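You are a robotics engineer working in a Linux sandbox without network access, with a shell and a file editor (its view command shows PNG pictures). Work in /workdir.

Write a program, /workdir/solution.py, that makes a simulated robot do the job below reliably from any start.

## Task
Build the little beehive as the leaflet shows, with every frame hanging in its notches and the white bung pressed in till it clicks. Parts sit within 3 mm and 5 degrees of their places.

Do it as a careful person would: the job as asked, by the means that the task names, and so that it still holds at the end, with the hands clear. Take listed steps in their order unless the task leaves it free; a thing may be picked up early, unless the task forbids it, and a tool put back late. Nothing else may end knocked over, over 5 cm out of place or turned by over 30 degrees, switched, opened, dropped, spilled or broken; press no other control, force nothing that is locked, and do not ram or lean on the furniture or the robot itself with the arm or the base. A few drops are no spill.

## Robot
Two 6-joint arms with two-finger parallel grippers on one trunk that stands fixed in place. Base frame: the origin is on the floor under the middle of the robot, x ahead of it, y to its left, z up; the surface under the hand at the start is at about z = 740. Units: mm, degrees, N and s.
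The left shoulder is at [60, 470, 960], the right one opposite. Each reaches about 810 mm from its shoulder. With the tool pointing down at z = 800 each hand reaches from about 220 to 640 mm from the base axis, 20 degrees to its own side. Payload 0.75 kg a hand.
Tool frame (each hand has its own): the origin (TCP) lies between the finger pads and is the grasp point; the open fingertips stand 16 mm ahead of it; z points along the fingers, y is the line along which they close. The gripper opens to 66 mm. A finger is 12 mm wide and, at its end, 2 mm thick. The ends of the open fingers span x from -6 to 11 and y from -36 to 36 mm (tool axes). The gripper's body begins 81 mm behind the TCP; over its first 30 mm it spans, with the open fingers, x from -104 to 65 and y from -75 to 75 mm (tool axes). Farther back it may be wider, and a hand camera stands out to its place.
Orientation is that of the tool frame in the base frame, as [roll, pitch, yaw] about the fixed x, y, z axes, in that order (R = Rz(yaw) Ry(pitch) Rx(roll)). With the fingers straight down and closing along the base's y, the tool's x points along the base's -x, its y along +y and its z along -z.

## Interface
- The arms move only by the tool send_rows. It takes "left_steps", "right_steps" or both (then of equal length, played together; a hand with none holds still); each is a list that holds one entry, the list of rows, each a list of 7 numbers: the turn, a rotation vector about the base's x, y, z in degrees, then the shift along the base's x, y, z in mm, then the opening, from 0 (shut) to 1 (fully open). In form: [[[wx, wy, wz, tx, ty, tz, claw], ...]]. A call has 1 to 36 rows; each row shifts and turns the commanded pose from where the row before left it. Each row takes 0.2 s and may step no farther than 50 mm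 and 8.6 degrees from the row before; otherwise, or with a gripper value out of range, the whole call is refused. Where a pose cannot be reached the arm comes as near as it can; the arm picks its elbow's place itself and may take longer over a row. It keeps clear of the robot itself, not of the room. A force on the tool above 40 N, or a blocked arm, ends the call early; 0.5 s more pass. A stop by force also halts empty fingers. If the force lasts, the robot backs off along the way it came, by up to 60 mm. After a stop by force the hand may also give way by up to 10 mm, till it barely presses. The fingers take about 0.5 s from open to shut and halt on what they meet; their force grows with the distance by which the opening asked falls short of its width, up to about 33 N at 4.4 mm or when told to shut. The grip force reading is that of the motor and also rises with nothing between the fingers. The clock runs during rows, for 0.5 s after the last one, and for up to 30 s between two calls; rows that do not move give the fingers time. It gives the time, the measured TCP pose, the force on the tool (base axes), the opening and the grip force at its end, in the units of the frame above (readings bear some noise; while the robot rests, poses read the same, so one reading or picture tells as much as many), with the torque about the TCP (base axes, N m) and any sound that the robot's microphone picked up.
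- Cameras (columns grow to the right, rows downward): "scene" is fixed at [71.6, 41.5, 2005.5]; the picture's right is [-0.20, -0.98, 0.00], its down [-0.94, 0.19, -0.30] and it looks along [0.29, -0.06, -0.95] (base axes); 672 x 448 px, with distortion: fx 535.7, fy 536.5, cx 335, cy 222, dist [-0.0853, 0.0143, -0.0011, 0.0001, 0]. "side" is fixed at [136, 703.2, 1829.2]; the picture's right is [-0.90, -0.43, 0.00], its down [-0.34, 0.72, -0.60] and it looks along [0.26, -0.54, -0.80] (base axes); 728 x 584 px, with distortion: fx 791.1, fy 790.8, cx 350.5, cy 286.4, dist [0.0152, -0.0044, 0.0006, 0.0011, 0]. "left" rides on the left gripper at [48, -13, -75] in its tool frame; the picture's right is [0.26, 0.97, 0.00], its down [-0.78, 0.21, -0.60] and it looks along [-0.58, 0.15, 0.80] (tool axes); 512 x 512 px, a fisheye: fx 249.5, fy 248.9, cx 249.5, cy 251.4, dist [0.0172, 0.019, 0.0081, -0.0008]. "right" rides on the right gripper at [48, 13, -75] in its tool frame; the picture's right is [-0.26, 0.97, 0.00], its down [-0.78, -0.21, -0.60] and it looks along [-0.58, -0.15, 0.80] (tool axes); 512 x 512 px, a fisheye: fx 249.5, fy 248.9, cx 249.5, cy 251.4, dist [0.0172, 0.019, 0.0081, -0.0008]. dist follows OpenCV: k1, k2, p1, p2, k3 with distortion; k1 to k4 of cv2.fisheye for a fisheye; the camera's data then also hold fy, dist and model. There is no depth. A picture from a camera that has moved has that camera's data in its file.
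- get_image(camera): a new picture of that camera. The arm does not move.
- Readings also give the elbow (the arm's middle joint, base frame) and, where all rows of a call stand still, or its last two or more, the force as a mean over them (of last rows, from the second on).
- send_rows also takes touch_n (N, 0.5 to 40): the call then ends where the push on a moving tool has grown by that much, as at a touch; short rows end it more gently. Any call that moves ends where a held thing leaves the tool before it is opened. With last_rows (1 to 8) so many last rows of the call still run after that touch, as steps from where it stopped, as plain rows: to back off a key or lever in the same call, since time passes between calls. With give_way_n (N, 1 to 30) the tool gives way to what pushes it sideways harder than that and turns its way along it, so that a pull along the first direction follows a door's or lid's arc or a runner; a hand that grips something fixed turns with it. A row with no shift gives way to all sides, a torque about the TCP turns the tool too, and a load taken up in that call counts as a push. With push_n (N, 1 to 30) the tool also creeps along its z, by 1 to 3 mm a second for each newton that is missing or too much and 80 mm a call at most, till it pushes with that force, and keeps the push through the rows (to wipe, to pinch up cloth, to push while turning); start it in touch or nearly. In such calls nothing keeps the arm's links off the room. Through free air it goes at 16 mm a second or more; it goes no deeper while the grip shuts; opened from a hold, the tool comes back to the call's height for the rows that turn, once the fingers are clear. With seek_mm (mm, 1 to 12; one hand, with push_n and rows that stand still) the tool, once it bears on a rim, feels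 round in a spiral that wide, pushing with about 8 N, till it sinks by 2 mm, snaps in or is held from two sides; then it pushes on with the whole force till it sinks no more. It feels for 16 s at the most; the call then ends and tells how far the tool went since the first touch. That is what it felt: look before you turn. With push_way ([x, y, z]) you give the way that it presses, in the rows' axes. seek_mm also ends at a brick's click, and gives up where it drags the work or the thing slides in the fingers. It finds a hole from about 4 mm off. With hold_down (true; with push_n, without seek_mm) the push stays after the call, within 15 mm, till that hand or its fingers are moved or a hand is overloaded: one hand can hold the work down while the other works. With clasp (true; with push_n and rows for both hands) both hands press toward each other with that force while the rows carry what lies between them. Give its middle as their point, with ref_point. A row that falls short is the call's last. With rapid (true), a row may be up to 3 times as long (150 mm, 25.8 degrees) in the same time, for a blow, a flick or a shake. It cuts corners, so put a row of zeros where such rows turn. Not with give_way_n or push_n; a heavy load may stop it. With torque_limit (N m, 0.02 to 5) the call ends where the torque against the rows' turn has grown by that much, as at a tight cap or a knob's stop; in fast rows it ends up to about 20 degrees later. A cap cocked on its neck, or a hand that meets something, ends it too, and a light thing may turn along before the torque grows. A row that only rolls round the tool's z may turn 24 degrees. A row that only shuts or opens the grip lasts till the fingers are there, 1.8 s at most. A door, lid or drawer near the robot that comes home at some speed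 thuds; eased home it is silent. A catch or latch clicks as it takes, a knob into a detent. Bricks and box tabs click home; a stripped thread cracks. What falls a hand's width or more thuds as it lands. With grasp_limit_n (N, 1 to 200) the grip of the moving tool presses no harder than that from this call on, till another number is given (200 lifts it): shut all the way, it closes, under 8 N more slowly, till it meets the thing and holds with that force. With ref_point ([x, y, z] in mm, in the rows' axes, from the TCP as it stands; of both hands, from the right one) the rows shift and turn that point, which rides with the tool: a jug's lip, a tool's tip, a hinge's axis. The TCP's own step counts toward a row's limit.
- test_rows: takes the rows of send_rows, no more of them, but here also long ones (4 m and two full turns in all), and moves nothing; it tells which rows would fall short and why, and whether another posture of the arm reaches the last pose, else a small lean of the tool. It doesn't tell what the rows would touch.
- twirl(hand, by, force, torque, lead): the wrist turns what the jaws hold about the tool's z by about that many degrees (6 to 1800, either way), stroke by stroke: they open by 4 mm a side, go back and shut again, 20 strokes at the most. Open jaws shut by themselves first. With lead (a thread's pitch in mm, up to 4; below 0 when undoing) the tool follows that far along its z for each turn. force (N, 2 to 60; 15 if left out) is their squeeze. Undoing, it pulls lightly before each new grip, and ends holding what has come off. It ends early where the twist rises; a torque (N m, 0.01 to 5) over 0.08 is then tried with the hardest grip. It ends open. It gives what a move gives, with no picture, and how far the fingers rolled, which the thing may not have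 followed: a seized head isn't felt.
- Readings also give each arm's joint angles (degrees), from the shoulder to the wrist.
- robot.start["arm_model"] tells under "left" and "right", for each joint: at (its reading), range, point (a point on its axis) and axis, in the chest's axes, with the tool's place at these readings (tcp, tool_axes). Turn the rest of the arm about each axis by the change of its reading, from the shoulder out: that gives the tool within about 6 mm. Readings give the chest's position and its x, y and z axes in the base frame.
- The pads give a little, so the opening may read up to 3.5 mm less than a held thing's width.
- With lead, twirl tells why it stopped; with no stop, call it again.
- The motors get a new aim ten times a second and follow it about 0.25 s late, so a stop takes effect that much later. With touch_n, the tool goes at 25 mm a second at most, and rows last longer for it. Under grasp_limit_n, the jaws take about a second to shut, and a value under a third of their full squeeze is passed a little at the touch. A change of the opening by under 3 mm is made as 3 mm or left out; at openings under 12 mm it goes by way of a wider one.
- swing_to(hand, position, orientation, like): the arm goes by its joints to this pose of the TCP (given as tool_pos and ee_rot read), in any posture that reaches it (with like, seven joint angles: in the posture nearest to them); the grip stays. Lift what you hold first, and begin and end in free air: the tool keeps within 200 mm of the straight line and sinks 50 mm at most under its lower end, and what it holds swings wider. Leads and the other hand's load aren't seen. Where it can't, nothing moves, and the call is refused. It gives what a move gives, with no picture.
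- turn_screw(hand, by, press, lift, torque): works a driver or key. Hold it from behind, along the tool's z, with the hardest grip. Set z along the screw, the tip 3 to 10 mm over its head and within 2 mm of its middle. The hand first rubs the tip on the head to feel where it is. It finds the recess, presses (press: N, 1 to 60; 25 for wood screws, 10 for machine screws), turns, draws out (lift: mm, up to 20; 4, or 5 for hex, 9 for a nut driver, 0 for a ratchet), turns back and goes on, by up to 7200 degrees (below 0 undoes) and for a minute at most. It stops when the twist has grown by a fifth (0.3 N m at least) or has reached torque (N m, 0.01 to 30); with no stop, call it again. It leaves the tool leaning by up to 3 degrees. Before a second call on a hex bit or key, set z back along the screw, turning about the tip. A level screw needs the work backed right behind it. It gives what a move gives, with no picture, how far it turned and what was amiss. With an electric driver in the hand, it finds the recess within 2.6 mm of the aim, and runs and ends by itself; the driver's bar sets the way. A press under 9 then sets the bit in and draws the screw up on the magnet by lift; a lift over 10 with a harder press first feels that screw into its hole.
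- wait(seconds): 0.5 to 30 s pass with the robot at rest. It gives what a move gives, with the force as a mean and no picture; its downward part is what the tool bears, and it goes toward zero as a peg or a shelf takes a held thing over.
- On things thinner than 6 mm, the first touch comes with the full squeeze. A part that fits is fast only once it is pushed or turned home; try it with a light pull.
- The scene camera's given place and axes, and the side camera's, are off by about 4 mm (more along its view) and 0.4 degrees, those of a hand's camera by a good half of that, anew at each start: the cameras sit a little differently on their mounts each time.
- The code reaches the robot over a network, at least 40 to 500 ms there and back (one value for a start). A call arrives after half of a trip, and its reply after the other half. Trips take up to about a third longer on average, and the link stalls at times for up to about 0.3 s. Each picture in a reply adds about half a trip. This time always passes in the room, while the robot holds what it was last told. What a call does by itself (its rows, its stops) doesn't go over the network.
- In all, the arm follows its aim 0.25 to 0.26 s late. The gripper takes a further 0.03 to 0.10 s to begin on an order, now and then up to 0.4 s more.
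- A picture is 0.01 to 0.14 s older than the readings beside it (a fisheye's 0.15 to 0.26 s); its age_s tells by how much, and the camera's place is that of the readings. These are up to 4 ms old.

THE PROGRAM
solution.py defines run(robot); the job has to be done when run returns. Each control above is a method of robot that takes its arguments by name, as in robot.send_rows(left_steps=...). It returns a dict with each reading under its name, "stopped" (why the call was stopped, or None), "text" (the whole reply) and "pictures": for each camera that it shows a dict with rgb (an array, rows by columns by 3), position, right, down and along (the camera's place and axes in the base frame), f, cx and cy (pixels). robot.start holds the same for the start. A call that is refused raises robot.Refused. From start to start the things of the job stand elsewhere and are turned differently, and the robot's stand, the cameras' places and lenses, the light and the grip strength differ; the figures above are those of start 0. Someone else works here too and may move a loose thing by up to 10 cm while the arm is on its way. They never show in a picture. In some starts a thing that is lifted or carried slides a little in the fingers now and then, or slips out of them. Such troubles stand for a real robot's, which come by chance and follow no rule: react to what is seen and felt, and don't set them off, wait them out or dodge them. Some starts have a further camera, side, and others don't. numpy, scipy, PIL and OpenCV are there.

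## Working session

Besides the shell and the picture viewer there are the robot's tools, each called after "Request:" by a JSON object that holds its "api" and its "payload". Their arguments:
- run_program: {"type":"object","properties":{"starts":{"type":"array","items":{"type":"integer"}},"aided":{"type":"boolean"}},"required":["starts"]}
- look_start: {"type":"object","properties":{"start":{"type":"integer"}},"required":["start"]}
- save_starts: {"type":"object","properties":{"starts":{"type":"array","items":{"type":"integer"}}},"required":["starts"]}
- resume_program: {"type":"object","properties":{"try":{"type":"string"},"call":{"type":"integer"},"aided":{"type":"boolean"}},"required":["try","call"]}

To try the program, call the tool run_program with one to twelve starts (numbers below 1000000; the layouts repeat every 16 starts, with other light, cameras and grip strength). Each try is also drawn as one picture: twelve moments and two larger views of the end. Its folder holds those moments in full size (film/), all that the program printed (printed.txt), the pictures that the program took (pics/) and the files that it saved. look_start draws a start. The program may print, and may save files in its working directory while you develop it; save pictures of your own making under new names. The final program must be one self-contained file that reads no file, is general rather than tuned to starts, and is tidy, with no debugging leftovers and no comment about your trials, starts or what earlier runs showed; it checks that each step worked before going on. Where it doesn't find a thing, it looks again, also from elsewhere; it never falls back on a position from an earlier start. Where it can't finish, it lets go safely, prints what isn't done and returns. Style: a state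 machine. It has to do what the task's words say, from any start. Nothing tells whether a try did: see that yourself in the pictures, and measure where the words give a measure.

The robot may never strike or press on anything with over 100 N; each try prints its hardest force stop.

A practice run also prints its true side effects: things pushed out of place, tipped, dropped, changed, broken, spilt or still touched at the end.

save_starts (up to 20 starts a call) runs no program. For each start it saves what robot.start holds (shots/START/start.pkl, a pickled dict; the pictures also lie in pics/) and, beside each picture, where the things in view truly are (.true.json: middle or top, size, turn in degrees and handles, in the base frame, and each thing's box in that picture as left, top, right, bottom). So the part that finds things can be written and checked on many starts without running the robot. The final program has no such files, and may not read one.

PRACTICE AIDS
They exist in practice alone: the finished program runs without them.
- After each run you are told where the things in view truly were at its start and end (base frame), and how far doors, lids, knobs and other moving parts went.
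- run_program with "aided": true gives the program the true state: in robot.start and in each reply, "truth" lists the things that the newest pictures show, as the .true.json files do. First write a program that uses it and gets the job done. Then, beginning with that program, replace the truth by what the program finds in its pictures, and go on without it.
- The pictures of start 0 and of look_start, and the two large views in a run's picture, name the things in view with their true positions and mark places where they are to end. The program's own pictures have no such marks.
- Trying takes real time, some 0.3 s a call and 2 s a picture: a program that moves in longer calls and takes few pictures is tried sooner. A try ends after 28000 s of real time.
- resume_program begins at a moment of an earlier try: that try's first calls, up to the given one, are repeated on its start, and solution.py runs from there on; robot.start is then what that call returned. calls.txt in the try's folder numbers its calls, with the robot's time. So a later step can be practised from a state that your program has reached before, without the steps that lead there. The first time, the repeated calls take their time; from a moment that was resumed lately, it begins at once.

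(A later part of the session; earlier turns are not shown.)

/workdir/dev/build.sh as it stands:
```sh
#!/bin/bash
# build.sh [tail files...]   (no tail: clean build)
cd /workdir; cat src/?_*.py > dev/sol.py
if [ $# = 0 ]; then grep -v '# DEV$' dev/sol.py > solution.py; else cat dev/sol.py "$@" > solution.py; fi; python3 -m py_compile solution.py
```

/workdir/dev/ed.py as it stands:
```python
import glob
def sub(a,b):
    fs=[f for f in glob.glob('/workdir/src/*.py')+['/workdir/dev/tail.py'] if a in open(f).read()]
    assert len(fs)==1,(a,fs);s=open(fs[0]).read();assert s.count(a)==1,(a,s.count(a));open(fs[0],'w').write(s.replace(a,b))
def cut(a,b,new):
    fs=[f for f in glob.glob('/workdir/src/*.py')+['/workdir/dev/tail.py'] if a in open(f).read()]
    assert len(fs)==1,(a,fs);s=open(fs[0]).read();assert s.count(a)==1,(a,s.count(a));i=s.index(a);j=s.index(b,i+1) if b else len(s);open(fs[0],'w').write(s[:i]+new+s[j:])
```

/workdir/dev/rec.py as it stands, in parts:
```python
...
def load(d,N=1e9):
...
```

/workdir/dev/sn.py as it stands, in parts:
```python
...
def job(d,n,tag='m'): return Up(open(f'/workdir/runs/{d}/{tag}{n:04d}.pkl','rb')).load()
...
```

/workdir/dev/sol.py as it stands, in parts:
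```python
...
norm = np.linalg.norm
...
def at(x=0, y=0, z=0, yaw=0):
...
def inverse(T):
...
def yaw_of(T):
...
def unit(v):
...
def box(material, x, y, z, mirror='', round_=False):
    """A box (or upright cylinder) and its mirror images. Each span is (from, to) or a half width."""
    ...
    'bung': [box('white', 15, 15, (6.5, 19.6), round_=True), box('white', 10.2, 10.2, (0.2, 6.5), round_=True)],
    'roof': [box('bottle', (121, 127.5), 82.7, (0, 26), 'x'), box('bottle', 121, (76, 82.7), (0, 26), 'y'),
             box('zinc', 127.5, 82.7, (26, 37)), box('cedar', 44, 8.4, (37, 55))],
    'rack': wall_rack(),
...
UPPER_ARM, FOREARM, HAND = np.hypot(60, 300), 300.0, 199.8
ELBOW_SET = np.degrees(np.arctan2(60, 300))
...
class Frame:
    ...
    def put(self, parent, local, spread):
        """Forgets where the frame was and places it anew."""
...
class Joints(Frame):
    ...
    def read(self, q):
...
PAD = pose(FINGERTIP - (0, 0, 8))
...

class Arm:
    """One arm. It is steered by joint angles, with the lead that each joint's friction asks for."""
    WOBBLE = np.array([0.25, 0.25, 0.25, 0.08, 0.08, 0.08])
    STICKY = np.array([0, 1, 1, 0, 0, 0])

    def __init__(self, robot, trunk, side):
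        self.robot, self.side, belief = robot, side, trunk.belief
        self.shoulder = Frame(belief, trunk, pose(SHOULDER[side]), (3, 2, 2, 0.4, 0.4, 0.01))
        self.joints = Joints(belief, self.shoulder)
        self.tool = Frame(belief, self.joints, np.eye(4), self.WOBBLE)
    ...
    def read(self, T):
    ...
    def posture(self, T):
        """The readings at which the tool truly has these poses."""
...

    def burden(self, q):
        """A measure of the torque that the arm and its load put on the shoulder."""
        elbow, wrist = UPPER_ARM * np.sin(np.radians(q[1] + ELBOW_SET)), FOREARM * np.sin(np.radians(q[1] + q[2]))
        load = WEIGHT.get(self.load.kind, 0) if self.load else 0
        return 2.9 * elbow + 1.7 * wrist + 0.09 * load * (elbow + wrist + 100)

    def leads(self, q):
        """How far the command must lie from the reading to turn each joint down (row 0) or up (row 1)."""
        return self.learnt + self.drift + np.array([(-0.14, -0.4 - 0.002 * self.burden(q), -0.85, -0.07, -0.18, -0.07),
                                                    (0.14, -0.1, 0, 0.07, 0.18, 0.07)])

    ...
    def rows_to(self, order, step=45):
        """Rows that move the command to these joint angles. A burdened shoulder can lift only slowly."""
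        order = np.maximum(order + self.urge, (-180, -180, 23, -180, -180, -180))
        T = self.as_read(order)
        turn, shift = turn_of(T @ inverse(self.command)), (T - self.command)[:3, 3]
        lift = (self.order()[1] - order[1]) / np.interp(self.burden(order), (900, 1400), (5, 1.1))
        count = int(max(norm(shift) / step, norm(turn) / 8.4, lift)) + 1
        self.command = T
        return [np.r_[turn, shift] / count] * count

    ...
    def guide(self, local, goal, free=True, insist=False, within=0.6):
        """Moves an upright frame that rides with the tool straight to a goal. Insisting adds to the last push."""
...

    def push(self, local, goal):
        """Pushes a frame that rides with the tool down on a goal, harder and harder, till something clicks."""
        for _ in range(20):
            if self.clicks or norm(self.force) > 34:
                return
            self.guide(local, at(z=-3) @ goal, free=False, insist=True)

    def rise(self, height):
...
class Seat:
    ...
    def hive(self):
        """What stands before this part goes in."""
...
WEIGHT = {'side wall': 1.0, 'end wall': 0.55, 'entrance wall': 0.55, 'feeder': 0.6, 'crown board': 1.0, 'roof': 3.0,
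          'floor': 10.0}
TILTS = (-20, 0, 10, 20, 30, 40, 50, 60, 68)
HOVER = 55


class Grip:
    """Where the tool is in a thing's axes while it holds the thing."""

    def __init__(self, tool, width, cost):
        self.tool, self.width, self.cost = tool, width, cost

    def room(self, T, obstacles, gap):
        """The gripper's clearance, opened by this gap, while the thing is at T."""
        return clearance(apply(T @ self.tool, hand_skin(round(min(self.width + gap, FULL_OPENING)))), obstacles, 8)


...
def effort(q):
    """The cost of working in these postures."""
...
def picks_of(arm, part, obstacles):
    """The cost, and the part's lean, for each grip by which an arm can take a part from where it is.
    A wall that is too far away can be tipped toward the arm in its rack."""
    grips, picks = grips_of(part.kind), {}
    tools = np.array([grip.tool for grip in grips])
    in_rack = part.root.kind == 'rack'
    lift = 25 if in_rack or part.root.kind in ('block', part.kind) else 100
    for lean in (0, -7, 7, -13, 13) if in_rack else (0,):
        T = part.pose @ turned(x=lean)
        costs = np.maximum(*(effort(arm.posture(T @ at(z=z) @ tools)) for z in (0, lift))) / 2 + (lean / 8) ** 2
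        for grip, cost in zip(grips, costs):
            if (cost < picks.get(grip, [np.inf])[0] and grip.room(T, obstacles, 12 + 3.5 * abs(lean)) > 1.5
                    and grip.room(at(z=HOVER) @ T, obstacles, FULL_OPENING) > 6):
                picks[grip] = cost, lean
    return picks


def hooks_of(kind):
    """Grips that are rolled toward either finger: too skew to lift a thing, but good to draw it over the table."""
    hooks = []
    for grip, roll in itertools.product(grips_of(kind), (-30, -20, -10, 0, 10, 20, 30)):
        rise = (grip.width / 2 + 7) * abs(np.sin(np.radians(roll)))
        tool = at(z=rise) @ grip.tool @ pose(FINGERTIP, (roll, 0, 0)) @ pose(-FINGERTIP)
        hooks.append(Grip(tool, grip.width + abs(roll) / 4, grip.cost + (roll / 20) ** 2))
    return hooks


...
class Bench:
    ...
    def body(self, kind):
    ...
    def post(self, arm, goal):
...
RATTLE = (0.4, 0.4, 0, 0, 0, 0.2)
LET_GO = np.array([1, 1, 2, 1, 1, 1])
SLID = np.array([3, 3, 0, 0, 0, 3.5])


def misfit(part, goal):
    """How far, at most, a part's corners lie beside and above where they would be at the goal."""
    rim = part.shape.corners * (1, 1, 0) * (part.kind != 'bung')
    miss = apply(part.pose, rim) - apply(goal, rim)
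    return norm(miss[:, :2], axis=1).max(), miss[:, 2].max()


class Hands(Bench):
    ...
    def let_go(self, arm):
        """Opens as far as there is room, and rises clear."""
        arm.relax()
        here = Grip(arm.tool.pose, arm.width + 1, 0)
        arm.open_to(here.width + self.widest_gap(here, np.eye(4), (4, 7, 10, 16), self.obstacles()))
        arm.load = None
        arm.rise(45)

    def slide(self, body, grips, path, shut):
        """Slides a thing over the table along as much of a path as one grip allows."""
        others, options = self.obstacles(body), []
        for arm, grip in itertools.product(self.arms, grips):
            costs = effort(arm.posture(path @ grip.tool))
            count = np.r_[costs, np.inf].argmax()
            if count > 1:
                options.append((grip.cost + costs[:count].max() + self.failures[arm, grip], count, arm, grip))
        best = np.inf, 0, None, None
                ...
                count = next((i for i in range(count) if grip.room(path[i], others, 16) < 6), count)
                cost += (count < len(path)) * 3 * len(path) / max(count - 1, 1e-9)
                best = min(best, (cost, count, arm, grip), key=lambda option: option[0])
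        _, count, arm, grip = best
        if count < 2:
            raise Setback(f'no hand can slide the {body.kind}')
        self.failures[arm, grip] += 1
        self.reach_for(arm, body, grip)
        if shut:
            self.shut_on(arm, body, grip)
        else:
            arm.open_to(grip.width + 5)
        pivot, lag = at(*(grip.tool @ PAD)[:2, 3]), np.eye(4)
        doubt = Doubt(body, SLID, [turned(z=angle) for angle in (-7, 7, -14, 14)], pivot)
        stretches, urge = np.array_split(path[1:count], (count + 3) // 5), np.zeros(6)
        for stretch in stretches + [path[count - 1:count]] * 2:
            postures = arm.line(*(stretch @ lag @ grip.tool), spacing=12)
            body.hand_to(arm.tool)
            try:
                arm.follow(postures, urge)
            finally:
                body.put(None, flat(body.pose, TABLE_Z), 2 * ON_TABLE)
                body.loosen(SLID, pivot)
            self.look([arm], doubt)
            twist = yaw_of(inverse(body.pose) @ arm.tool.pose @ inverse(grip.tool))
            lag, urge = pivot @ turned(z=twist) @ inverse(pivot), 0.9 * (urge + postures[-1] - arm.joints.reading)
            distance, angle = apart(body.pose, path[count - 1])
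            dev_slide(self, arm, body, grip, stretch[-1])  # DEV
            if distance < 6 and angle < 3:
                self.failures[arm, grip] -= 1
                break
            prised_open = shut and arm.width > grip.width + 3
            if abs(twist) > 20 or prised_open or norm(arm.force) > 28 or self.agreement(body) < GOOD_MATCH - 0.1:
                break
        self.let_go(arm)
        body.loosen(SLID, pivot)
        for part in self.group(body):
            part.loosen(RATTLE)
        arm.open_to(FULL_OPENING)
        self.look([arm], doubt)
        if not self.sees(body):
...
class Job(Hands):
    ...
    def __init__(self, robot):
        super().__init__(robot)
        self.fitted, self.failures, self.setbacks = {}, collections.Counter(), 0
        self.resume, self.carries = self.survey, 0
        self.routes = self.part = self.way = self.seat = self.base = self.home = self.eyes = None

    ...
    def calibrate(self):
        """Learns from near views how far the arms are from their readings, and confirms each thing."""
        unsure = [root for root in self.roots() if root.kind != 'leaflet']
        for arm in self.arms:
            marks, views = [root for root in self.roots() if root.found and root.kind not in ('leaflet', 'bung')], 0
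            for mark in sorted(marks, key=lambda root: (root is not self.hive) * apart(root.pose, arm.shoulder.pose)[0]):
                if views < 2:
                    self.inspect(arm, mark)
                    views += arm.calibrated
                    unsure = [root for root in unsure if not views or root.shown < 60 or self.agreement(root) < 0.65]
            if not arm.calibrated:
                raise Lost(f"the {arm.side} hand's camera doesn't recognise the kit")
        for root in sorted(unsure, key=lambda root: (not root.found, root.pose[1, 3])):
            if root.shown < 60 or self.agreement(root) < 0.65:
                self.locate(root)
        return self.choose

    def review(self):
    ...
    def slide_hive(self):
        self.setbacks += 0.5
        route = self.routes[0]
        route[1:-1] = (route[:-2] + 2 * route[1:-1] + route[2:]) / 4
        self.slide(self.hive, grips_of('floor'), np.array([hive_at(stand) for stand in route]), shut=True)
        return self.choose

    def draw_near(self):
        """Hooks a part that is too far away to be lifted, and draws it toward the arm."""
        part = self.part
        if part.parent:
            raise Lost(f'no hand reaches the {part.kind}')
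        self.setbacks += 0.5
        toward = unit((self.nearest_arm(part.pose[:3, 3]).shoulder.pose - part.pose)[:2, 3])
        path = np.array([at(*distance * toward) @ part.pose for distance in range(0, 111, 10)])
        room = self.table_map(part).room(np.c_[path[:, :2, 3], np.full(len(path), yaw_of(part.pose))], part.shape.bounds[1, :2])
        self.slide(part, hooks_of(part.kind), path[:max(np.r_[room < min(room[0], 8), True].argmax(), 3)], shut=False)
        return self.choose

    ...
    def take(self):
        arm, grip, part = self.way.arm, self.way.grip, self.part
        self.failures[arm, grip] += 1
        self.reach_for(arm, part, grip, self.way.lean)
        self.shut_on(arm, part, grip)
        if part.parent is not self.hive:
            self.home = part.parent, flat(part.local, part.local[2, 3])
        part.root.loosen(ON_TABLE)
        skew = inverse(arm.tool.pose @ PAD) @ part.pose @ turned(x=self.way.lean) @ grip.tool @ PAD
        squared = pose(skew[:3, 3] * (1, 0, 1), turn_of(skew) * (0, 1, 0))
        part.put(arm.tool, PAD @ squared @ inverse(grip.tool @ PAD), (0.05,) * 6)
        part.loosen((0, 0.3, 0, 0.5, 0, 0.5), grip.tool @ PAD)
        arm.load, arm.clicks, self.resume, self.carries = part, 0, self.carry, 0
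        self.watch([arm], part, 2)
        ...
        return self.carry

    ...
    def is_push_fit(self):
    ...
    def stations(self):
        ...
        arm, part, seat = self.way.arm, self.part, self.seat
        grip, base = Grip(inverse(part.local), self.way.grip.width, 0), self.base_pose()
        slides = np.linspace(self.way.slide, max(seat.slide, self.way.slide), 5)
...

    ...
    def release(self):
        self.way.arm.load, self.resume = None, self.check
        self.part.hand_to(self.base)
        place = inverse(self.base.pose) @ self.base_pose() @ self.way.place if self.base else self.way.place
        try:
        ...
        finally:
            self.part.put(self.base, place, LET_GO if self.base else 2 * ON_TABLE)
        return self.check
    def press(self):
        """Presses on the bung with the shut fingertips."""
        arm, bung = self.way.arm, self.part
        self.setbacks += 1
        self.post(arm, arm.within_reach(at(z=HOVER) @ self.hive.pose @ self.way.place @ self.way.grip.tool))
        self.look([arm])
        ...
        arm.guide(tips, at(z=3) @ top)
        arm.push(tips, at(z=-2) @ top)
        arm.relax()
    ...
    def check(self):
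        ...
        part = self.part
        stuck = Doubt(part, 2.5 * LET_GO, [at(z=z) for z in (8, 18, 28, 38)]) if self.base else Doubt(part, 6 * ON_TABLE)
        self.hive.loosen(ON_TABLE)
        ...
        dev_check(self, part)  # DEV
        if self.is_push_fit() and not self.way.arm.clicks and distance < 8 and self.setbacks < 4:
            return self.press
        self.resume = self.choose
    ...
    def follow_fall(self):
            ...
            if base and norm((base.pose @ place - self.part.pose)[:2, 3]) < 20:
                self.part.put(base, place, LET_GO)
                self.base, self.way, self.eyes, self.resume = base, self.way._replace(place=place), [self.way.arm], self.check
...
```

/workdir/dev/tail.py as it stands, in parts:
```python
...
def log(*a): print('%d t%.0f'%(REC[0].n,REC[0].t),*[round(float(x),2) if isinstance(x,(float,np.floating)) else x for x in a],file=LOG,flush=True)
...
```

View /workdir/dev/a.png

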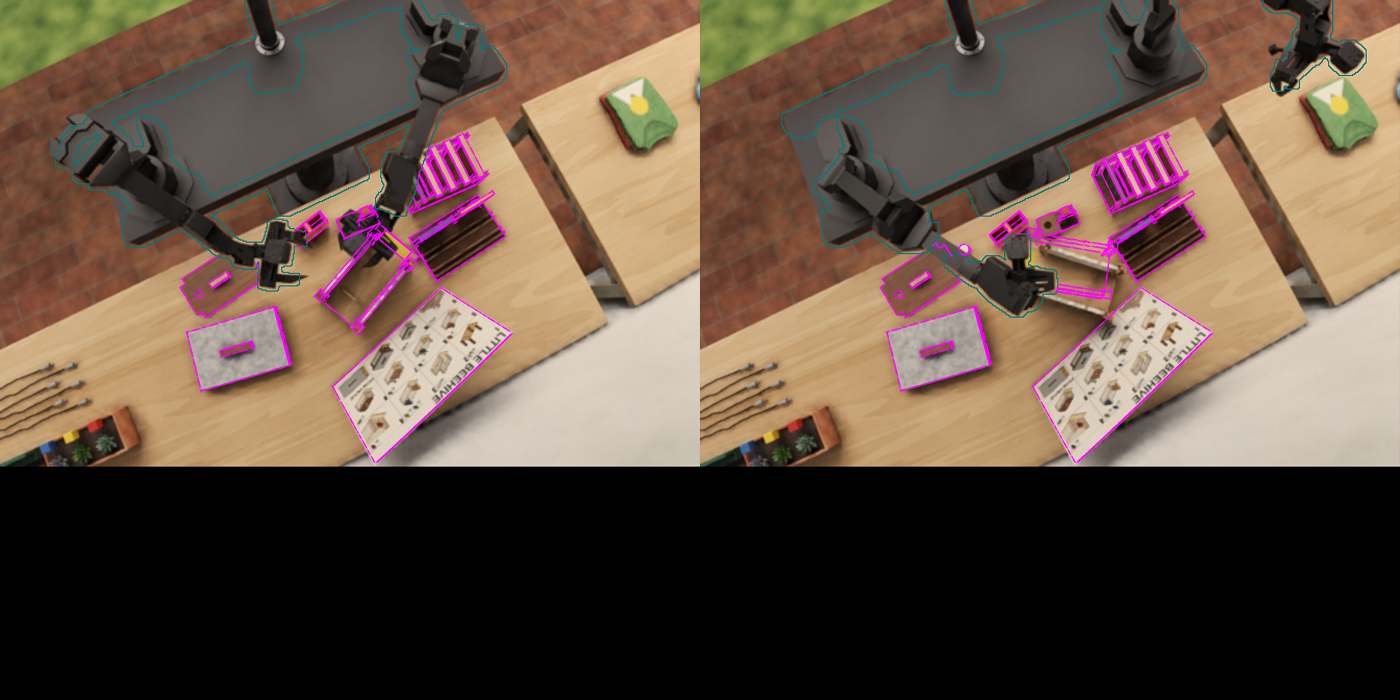

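```bash
cd /workdir/dev && export OMP_NUM_THREADS=1 OPENBLAS_NUM_THREADS=1; python3 - <<'E'
from ed import *
cut('''    def burden(self, q):''','''    def leads(self, q):''','''    def burden(self, q):
        return burden(q, self.load)

''')
sub('''class Arm:
''','''def burden(q, load):
    """A measure of the torque that an arm in these postures and its load put on the shoulder."""
    elbow = UPPER_ARM * np.sin(np.radians(q[..., 1] + ELBOW_SET))
    wrist = FOREARM * np.sin(np.radians(q[..., 1] + q[..., 2]))
    return 2.9 * elbow + 1.7 * wrist + 0.09 * (WEIGHT.get(load.kind, 0) if load else 0) * (elbow + wrist + 100)


class Arm:
''')
sub('''    def burden(self, q):
        return burden(q, self.load)

''','')
sub('''0.002 * self.burden(q),''','''0.002 * burden(q, self.load),''')
sub('''np.interp(self.burden(order), (900, 1400), (5, 1.1))''','''np.interp(burden(order, self.load), (900, 1330, 1470), (5, 1.4, 0.2))''')
sub('''        costs = np.maximum(*(effort(arm.posture(T @ at(z=z) @ tools)) for z in (0, lift))) / 2 + (lean / 8) ** 2
''','''        low, high = (arm.posture(T @ at(z=z) @ tools) for z in (0, lift))
        costs = np.maximum(effort(low), effort(high)) / 2 + (lean / 8) ** 2
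        if not part.parent:
            costs[burden(low, part) > MOST_BURDEN] = np.inf
''')
sub('''HOVER = 55
''','''HOVER = 55
MOST_BURDEN = 1420
''')
# shut per grip
sub('''    """Where the tool is in a thing's axes while it holds the thing."""

    def __init__(self, tool, width, cost):
        self.tool, self.width, self.cost = tool, width, cost
''','''    """Where the tool is in a thing's axes while it holds the thing, with the fingers shut on it or loosely round it."""

    def __init__(self, tool, width, cost=0, shut=True):
        self.tool, self.width, self.cost, self.shut = tool, width, cost, shut
''')
sub('''grip.cost + (roll / 20) ** 2))''','''grip.cost + (roll / 20) ** 2, shut=not roll))''')
sub('''Grip(arm.tool.pose, arm.width + 1, 0)''','''Grip(arm.tool.pose, arm.width + 1)''')
sub('''self.way.grip.width, 0), self''','''self.way.grip.width), self''')
sub('''def slide(self, body, grips, path, shut):''','''def slide(self, body, grips, path):''')
sub('''        if shut:
''','''        if grip.shut:
''')
sub(''', shut=True)
        return self.choose''',''')
        return self.choose''')
sub(''', shut=False)''',''')''')
sub('''            twist = yaw_of(inverse(body.pose) @ arm.tool.pose @ inverse(grip.tool))
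''','''            skew = inverse(body.pose @ pivot) @ arm.tool.pose @ inverse(grip.tool) @ pivot
            twist, slip = yaw_of(skew), norm(skew[:2, 3])
''')
sub('''pivot, lag = at(*(grip.tool @ PAD)[:2, 3]), np.eye(4)''','''pivot, lag = at(*(grip.tool @ PAD)[:3, 3]), np.eye(4)''')
sub('''            prised_open = shut and arm.width > grip.width + 3
            if abs(twist) > 20 or prised_open or norm''','''            working_loose = abs(twist) > 20 or grip.shut and (slip > 10 or arm.width > grip.width + 3)
            if working_loose or norm''')
# press
cut('''    def push(self, local, goal):''','''                return
            self.guide(local, at(z=-3)''','''    def push(self, local, goal, least=0):
        """Pushes a frame that rides with the tool down on a goal, harder and harder, till something has clicked
        and the push has reached the least force."""
        for _ in range(20):
            if self.clicks and self.force[2] >= least or norm(self.force) > 34:
''')
sub('''def push(self, local, goal, least=0):''','''def push(self, local, goal, least=-np.inf):''')
sub('''        arm.push(tips, at(z=-2) @ top)''','''        arm.push(tips, at(z=-2) @ top, least=23)''')
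sub('''        """Presses on the bung with the shut fingertips."""''','''        """Presses the bung home and flat with the shut fingertips."""''')
sub('''        self.way.arm.load, self.resume = None, self.check
''','''        self.way.arm.load, self.resume = None, self.check
''')
sub('''        if self.is_push_fit() and not self.way.arm.clicks and distance < 8 and self.setbacks < 4:
''','''        if self.is_push_fit() and distance < 8 and self.presses < (1 if self.way.arm.clicks else 3):
''')
sub('''        self.setbacks += 1
        self.post(arm, arm.within''','''        self.presses += 1
        self.post(arm, arm.within''')
sub('''        self.resume, self.carries = self.survey, 0
''','''        self.resume, self.carries, self.presses = self.survey, 0, 0
''')
sub('''arm.load, arm.clicks, self.resume, self.carries = part, 0, self.carry, 0''','''arm.load, arm.clicks, self.resume, self.carries, self.presses = part, 0, self.carry, 0, 0''')
# hanging
sub('''LET_GO = np.array([1, 1, 2, 1, 1, 1])
''','')
sub('''def misfit(part, goal):''','''def play_of(part):
    """How far from its seat a part may settle when it is let go; what hangs, hangs plumb."""
    return np.array([1, 1, 2, 1, 0.25 if part.kind in ('frame', 'excluder') else 1, 1])


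def misfit(part, goal):''')
sub('''place, LET_GO if self.base else''','''place, play_of(self.part) if self.base else''')
sub('''2.5 * LET_GO''','''2.5 * play_of(part)''')
sub('''self.part.put(base, place, LET_GO)''','''self.part.put(base, place, play_of(self.part))''')
E
./build.sh dev/tail.py; cat sim.py | head -70; (python3 sim.py 5 2 | tail -12 | cut -c1-400)
```

```text
"""kinematic dry run of the whole job: sim.py layouts..."""
import sys,os,pickle,time,multiprocessing as mp,traceback
sys.path[:0]=['/workdir','/workdir/dev'];os.makedirs('/tmp/sim',exist_ok=True);os.chdir('/workdir/dev')
import fit0
os.chdir('/tmp/sim')
import solution as S
from solution import *
os.chdir('/workdir/dev')
KIND={'side':'side wall','end':'end wall','entrance':'entrance wall','crown':'crown board'}
LEAF=[(741,-156,-8),(742,10,-4),(721,-3,4),(683,-54,9),(699,-123,-7),(718,-39,-1),(712,110,2),(804,-63,1),(732,-91,2),(749,89,9),(752,87,-6),(727,-57,16),(742,-120,12),(692,-24,1),(722,-50,1),(761,17,-2)]
def seg(a,b,n=8): return np.linspace(a,b,n)
class Fake:
    class Refused(Exception): pass
    def __init__(s,n): s.start=pickle.load(open(f'../shots/{n%32}/start.pkl','rb'));s.r={k:v for k,v in s.start.items() if k!='pictures'};s.r['stopped']=None;s.r['text']='';s.C={};s.q={};s.n=0;s.t=0;s.truth=None;s.hits={}
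    def out(s,h):
        T=pose(SHOULDER[h])@links(s.q[h])[-1];s.r[h+'_tool_pos']=T[:3,3];s.r[h+'_ee_rot']=Rotation.from_matrix(T[:3,:3]).as_euler('xyz',degrees=True);s.n+=1;return dict(s.r)
    def swing_to(s,hand,position,orientation,like):
        s.C[hand]=pose(position,Rotation.from_euler('xyz',orientation,degrees=True).as_rotvec(degrees=True));s.q[hand]=joints_for(inverse(pose(SHOULDER[hand]))@s.C[hand]);return s.out(hand)
    def send_rows(s,**kw):
        h='left' if 'left_steps' in kw else 'right';J=s.J;arm=[a for a in J.arms if a.side==h][0];rows=kw[h+'_steps'][0]
        B=J.besides(arm.tool);o=J.other(arm);OL=[pose(SHOULDER[o.side])@L for L in links(s.q[o.side])]
        for row in rows:
            p=s.C[h][:3,3]+row[3:6];s.C[h]=pose(turn=row[:3])@s.C[h];s.C[h][:3,3]=p;s.t+=.2
            od=joints_for(inverse(pose(SHOULDER[h]))@s.C[h]);dn,up=arm.leads(s.q[h])-arm.learnt-arm.drift;s.q[h]=np.clip(s.q[h],od-up,od-dn)
            L=[pose(SHOULDER[h])@L for L in links(s.q[h])];P=apply(L[-1],hand_skin(round(max(arm.opening,arm.width))))
            hit=lambda k,c:s.hits.__setitem__(k,min(s.hits.get(k,99),round(c)))
            if clearance(P,placed(B),0)<-1:
                for b in B:
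                    c=clearance(P,placed([b]),0)
                    if c<-1: hit(f'{s.state}:{J.part and J.part.kind}:hand-{b.kind}',c)
            d=norm(np.vstack([seg(L[2][:3,3],L[3][:3,3]),seg(L[3][:3,3],L[5][:3,3])[:5]])[:,None]-np.vstack([seg(OL[2][:3,3],OL[3][:3,3]),seg(OL[3][:3,3],OL[5][:3,3])[:5]]),axis=2).min()
            if d<130: hit(f'{s.state}:arms',d-130)
            c=clearance(P,[(shape_of('hand'),OL[-1])],15)
            if c<15: hit(f'{s.state}:{J.part and J.part.kind}:hands',c)
        w=rows[-1][6]*66;s.r[h+'_gripper_width']=w if w>0 else s.held;s.t+=.7
        s.r['heard']='snap' if s.state=='insert' else ''
        return s.out(h)
class Dry(Job):
    def picture(s,name):
        s.robot.pics+=1
        if s.resume==s.survey: return Picture(s.robot.start['pictures'][name],s.cameras[name])
    def match(s,p):
        for b in s.bodies: b.shown,b.match=100,.9
    def look(s,eyes,*a): s.robot.pics+=len(eyes);s.match(0);eyes[0].calibrated=True
    def find(s,p,roots,within=0): s.match(0);return roots
    def shut_on(s,arm,body,grip): s.robot.held=grip.width-.5;Job.shut_on(s,arm,body,grip)
    def press(s): s.robot.held=0;return Job.press(s)
def job(n):
    t0=time.process_time();R=Fake(n);R.pics=0;S.REC[0]=R;S.LOG=open(f'/tmp/sim/{n}.txt','w');S.NTR[0]=0;J=R.J=Dry(R);out=[]
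    for a in J.arms: a.camera.checked=True
    W=[(KIND.get(k,k),T) for k,T in fit0.world(fit0.truth(n%32))]
    for b in J.bodies:
        b.found=True
        if b.kind=='leaflet': b.local=at(*LEAF[n%16][:2],0,LEAF[n%16][2])@rest_pose('leaflet')
        elif not b.parent: b.local=[T for k,T in W if k==b.kind][0]
    rng=np.random.default_rng(n)
    if n>=32:
        for i in range(1000):
            b=J.body(rng.choice(MOVE));T=at(*rng.uniform(-100,100,2)*.8)@b.pose@at(yaw=rng.uniform(-25,25));known=cv2.convexHull(np.vstack([outline(*t) for t in placed(J.besides())]))[:,0]
            if norm((T-b.pose)[:2,3])>50 and TableMap(placed(J.besides(b)),known).room(np.array([[*apply(T,b.shape.bounds.mean(0))[:2],yaw_of(T)]]),np.ptp(b.shape.bounds,axis=0)[:2]/2)[0]>12: out.append(f'[{b.kind} {(T-b.pose)[:2,3]}]');b.local=T;break
    def st(J,state):
        R.state=k=state.__name__;dev_state(J,state)
        if k=='take': out.append('%s%s%.0f%s%s'%(J.part.kind[:3],J.way.arm.side[0].upper(),np.degrees(np.arccos(-J.way.grip.tool[2,2])),'/%d'%J.way.lean if J.way.lean else '','v%d'%J.way.slide if J.way.slide else ''))
        if k in('set_aside','draw_near'): out.append(k.upper())
        if k=='slide_hive': out.append('(%.0f,%.0f,%.0f)'%tuple(J.routes[0][-1]-J.routes[0][0]))
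    def tr(J,t): out.append(f'<{R.state}: {t}>');dev_trouble(J,t)
    S.dev_match=lambda *a:0;S.dev_state=st;S.dev_trouble=tr;S.print=lambda *a,**k:print(*a,**k) if k else 0
    try: J.run()
    except RuntimeError: pass
    except Exception: out.append(traceback.format_exc()[-350:])
5: 14 done t856 cpu57 
     HITS {'press:bung:hand-bung': -6}
2: 14 done t937 cpu93 DRAW_NEAR
     HITS {'press:bung:hand-bung': -7}
```

```bash
cd /workdir/dev && printf '017_start69/choose0784\nJ.presses=0\n' > resume.txt; ./build.sh dev/tail.py
```

```text
(no output)
```

Request:
{"api": "resume_program", "payload": {"try": "017_start69", "call": 784, "aided": true}}

```text
start 69: the program ran to its end; ended at 1810 s after 77 calls; force stops 0; side effects: none; picture: runs/019_start69/film.png
truly, at the start (base frame, mm): hive floor middle [540.0, -48.0, 809.0], turned 2.0 degrees; notched side wall middle [552.0, 251.0, 798.0], turned -90.0 degrees; notched side wall middle [604.0, 251.0, 798.0], turned -90.0 degrees; end wall middle [500.0, 183.0, 798.0], turned -90.0 degrees; entrance wall middle [496.0, 319.0, 798.0], turned -90.0 degrees; wax frame middle [391.0, 329.0, 808.0], turned -96.0 degrees; wax frame middle [386.0, 285.0, 808.0], turned -96.0 degrees; wax frame middle [382.0, 241.0, 808.0], turned -96.0 degrees; wax frame middle [378.0, 197.0, 808.0], turned -96.0 degrees; queen excluder middle [373.0, 154.0, 802.0], turned -96.0 degrees; candy feeder middle [401.0, -232.0, 782.0], turned 138.0 degrees; entrance gate middle [328.0, 42.0, 770.0], turned -86.0 degrees; crown board middle [415.0, -439.0, 751.0], turned -76.0 degrees; hive roof middle [738.0, -470.0, 768.0], turned 27.0 degrees; feed hole bung middle [299.0, -183.0, 750.0], turned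 26.0 degrees; frame cradle middle [382.0, 241.0, 791.0], turned -96.0 degrees
truly, at the end (base frame, mm): hive floor middle [478.0, -35.0, 809.0], turned -109.0 degrees; notched side wall middle [531.0, -73.0, 802.0], turned -109.0 degrees; notched side wall middle [413.0, -32.0, 802.0], turned -109.0 degrees; end wall middle [436.0, -155.0, 802.0], turned -19.0 degrees; entrance wall middle [508.0, 52.0, 802.0], turned 161.0 degrees; wax frame middle [498.0, 21.0, 809.0], turned -109.0 degrees; wax frame middle [485.0, -10.0, 809.0], turned -109.0 degrees; wax frame middle [475.0, -43.0, 809.0], turned -109.0 degrees; wax frame middle [464.0, -76.0, 809.0], turned -109.0 degrees; queen excluder middle [458.0, -99.0, 803.0], turned -109.0 degrees; candy feeder middle [444.0, -126.0, 794.0], turned 71.0 degrees; entrance gate middle [513.0, 64.0, 778.0], turned 161.0 degrees; crown board middle [472.0, -53.0, 863.0], turned -109.0 degrees; hive roof middle [473.0, -52.0, 876.0], turned 71.0 degrees; feed hole bung middle [447.0, -125.0, 862.0], turned 148.0 degrees
The hive is built.
```

```bash
cd /workdir/dev && ./lg 019_start69 0 1000
```

```text
784 RESUMED 017_start69/choose0784
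784 == survey bung
784 == choose bung
785 plan 1 [471.5 -25.7 -108.7]
785 == take roof right grip [-9.8 .0 56.4] tilt 50 lean 0 slide .0 cost .6
800 == carry roof
806 == insert roof
810 z50 [-.5 .6 -1.6 .4 .6 .3] hand [-.1 -.5 .2] Fz -3.1 T-B [.3 2.5 -1.4] tilt 1
816 z36 [-.6 .9 -2.1 .3 .5 .3] hand [-.2 -.6 .2] Fz -5.2 T-B [-.5 1.7 -.9] tilt 1
820 z36 [-.3 .3 -1.3 .4 .2 .2] hand [-.3 -.6 .3] Fz -6.1 T-B [.3 2.2 -1.7] tilt 0
826 z5 [-.3 1.2 -1.8 .3 -.1 .5] hand [-.2 -.4 -.1] Fz -7.6 T-B [.5 2.2 -1.2] tilt 0
829 z5 [-.0 3.1 -1.5 1.5 -.1 -.5] hand [-.1 -.4 .2] Fz -7.6 T-B [.8 3.6 -.5] tilt 0
835 z5 [1.5 2.0 1.1 .2 -.4 .0] hand [-.3 -.5 .0] Fz -5.9 T-B [-.1 3.4 -1.1] tilt 1
841 z5 [.2 1.9 .3 .0 -.1 -.0] hand [-.4 -.7 -.1] Fz -6.1 T-B [.0 2.8 -1.3] tilt 1
844 z0 [1.0 1.3 2.4 .0 -.0 .0] hand [-.7 -.9 .2] Fz -.7 T-B [-.3 2.4 -1.4] tilt 0
847 z0 [1.7 1.0 1.8 .1 .0 -.0] hand [-.8 -.9 .5] Fz 3.7 T-B [.3 2.1 -1.8] tilt 0
850 z0 [1.6 1.2 1.7 .3 .0 -.1] hand [-1.1 -1.0 .8] Fz 2.8 T-B [.2 2.2 -1.7] tilt 0
853 z0 [1.4 1.0 1.6 .3 .1 -.2] hand [-1.2 -1.2 .8] Fz 4.6 T-B [.1 2.0 -1.6] tilt 0
853 == release roof
856 == check roof
859 CHECK roof [.4 .0 .6 .7 -.0 .1] T-B [-1.9 .5 -.6] tilt 0
859 == choose roof
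859 == finish roof
861 END cpu 12.6
```

```bash
cd /workdir/dev && export OMP_NUM_THREADS=1 OPENBLAS_NUM_THREADS=1; python3 sh.py 019/69:828:roo 019/69:829 w=640 c=2
```

```text
019/69:828:roo roo.8/362 rac.7/126 sid1.0/44 flo.8/226 
019/69:829 roo.6/114 
```

View /workdir/dev/a.png

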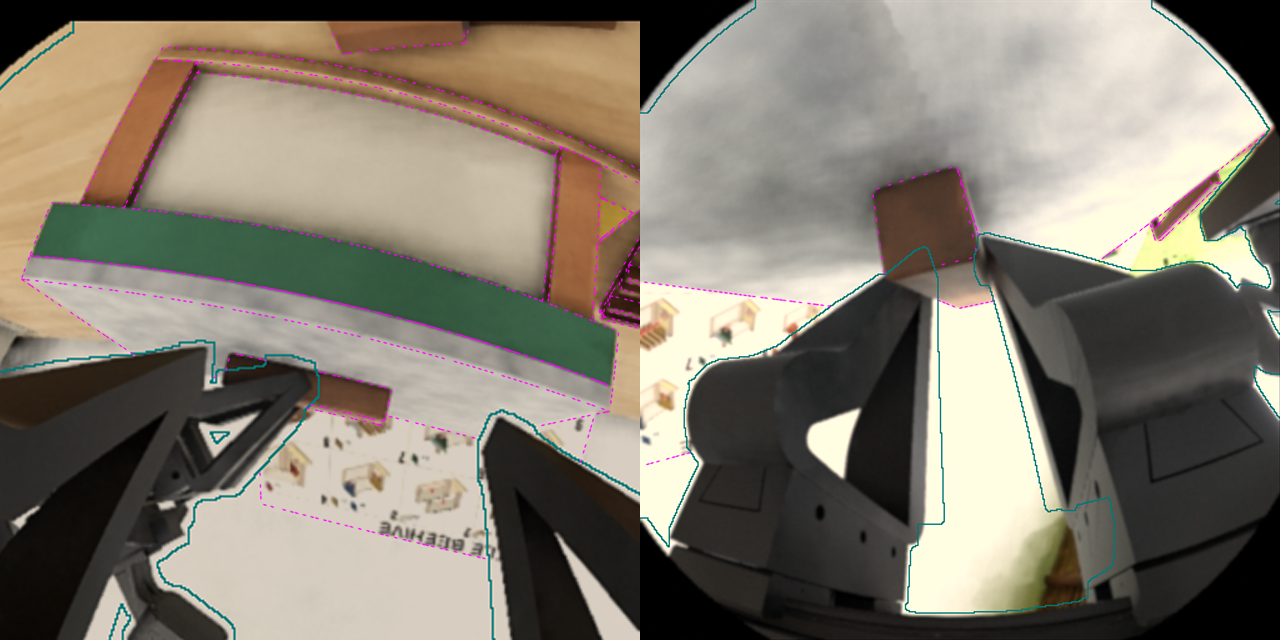

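```bash
cd /workdir/dev && export OMP_NUM_THREADS=1 OPENBLAS_NUM_THREADS=1; cat > bi.py <<'E'
"""bias of T-B by kind, along and across the watcher's view"""
from sn import *
import glob,re,collections
R=collections.defaultdict(list)
for f in sorted(sum((glob.glob(f'/workdir/runs/{a}/log.txt') for a in sys.argv[1:]),[])):
    d=f.split('/')[-2];L=open(f).read()
    for m in re.finditer(r'(\d+) t\d+ == insert (.*?) \n((?:(?!.*==).*\n)*)',L):
        tb=np.array([x.split() for x in re.findall(r'T-B \[(.*?)\]',m[3])],float)
        if not len(tb): continue
        J=job(d,int(m[1]),'insert')
        if len(J.eyes)<2 or J.base is not J.hive: continue
        v=unit((J.way.place-inverse(J.hive.pose)@J.eyes[0].camera.pose)[:2,3]);t=np.median(tb,0)
        R[m[2]].append((t[:2]@v,t[1]*v[0]-t[0]*v[1],t[2]))
for k,v in R.items():
    v=np.array(v);print(k,len(v),'mean',v.mean(0),'sd',v.std(0),'along',v[:,0] if k=='roof' else '')
E
python3 bi.py '017*' '019*'; sed -n 1,12p pl.py | cut -c1-200
```

```text
side wall 11 mean [-0.0  0.1 -1.0] sd [0.4 0.5 0.7] along 
end wall 6 mean [-0.3 -0.1 -1.0] sd [0.5 0.6 0.2] along 
entrance wall 6 mean [-0.2 -0.1 -0.9] sd [0.4 0.2 0.3] along 
gate 6 mean [ 0.0 -0.3 -0.8] sd [0.4 0.9 0.5] along 
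feeder 6 mean [ 0.3  0.1 -0.9] sd [0.2 0.3 0.3] along 
excluder 7 mean [ 0.2 -0.1 -0.2] sd [0.4 0.4 0.4] along 
frame 22 mean [-0.2 -0.0 -0.3] sd [0.4 0.3 0.3] along 
crown board 6 mean [ 0.3  0.1 -0.3] sd [0.4 0.4 0.2] along 
bung 6 mean [ 0.5  0.2 -0.7] sd [0.9 0.4 0.2] along 
roof 7 mean [ 1.0 -0.1 -1.1] sd [0.7 0.7 0.3] along [1.7 0.3 1.5 0.2 0.9 0.3 2.2]
"""pl.py kinds run:from:to:step ... : residuals of the models' planes"""
from sn import *
import glob,multiprocessing as mp
kinds=sys.argv[1].split(',');init=Edges.__init__
def ini(s,picture,poses,body,points,tangents,sides): init(s,picture,poses,body,points,tangents,sides);s.P=points;s.T=tangents;s.poses=poses
Edges.__init__=ini
def one(a):
    J,P=shot(*a);out=[]
    if not P.fisheye: return out
    J.match(P);B=J.besides();E=Edges.of(P,B);E.scan(7);off,worth=E.nearest(np.zeros(len(E.body)),3)
    for i,b in enumerate(B):
        if b.kind not in kinds or b.match<.25: continue
```

```bash
cd /workdir/dev && python3 - <<'E'
from ed import *
cut("""    'roof': [box('bottle'""","""box('cedar', 44""","""    'roof': [box('bottle', (121, 128), 83, (0, 26), 'x'), box('bottle', 121, (76, 83), (0, 26), 'y'),
             box('zinc', 128, 83, (26, 37)), """)
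E
./build.sh dev/tail.py; du -sh ../runs; df -h /workdir | tail -1
```

```text
11G	../runs
/dev/vda        252G   13G   70G  15% /
```

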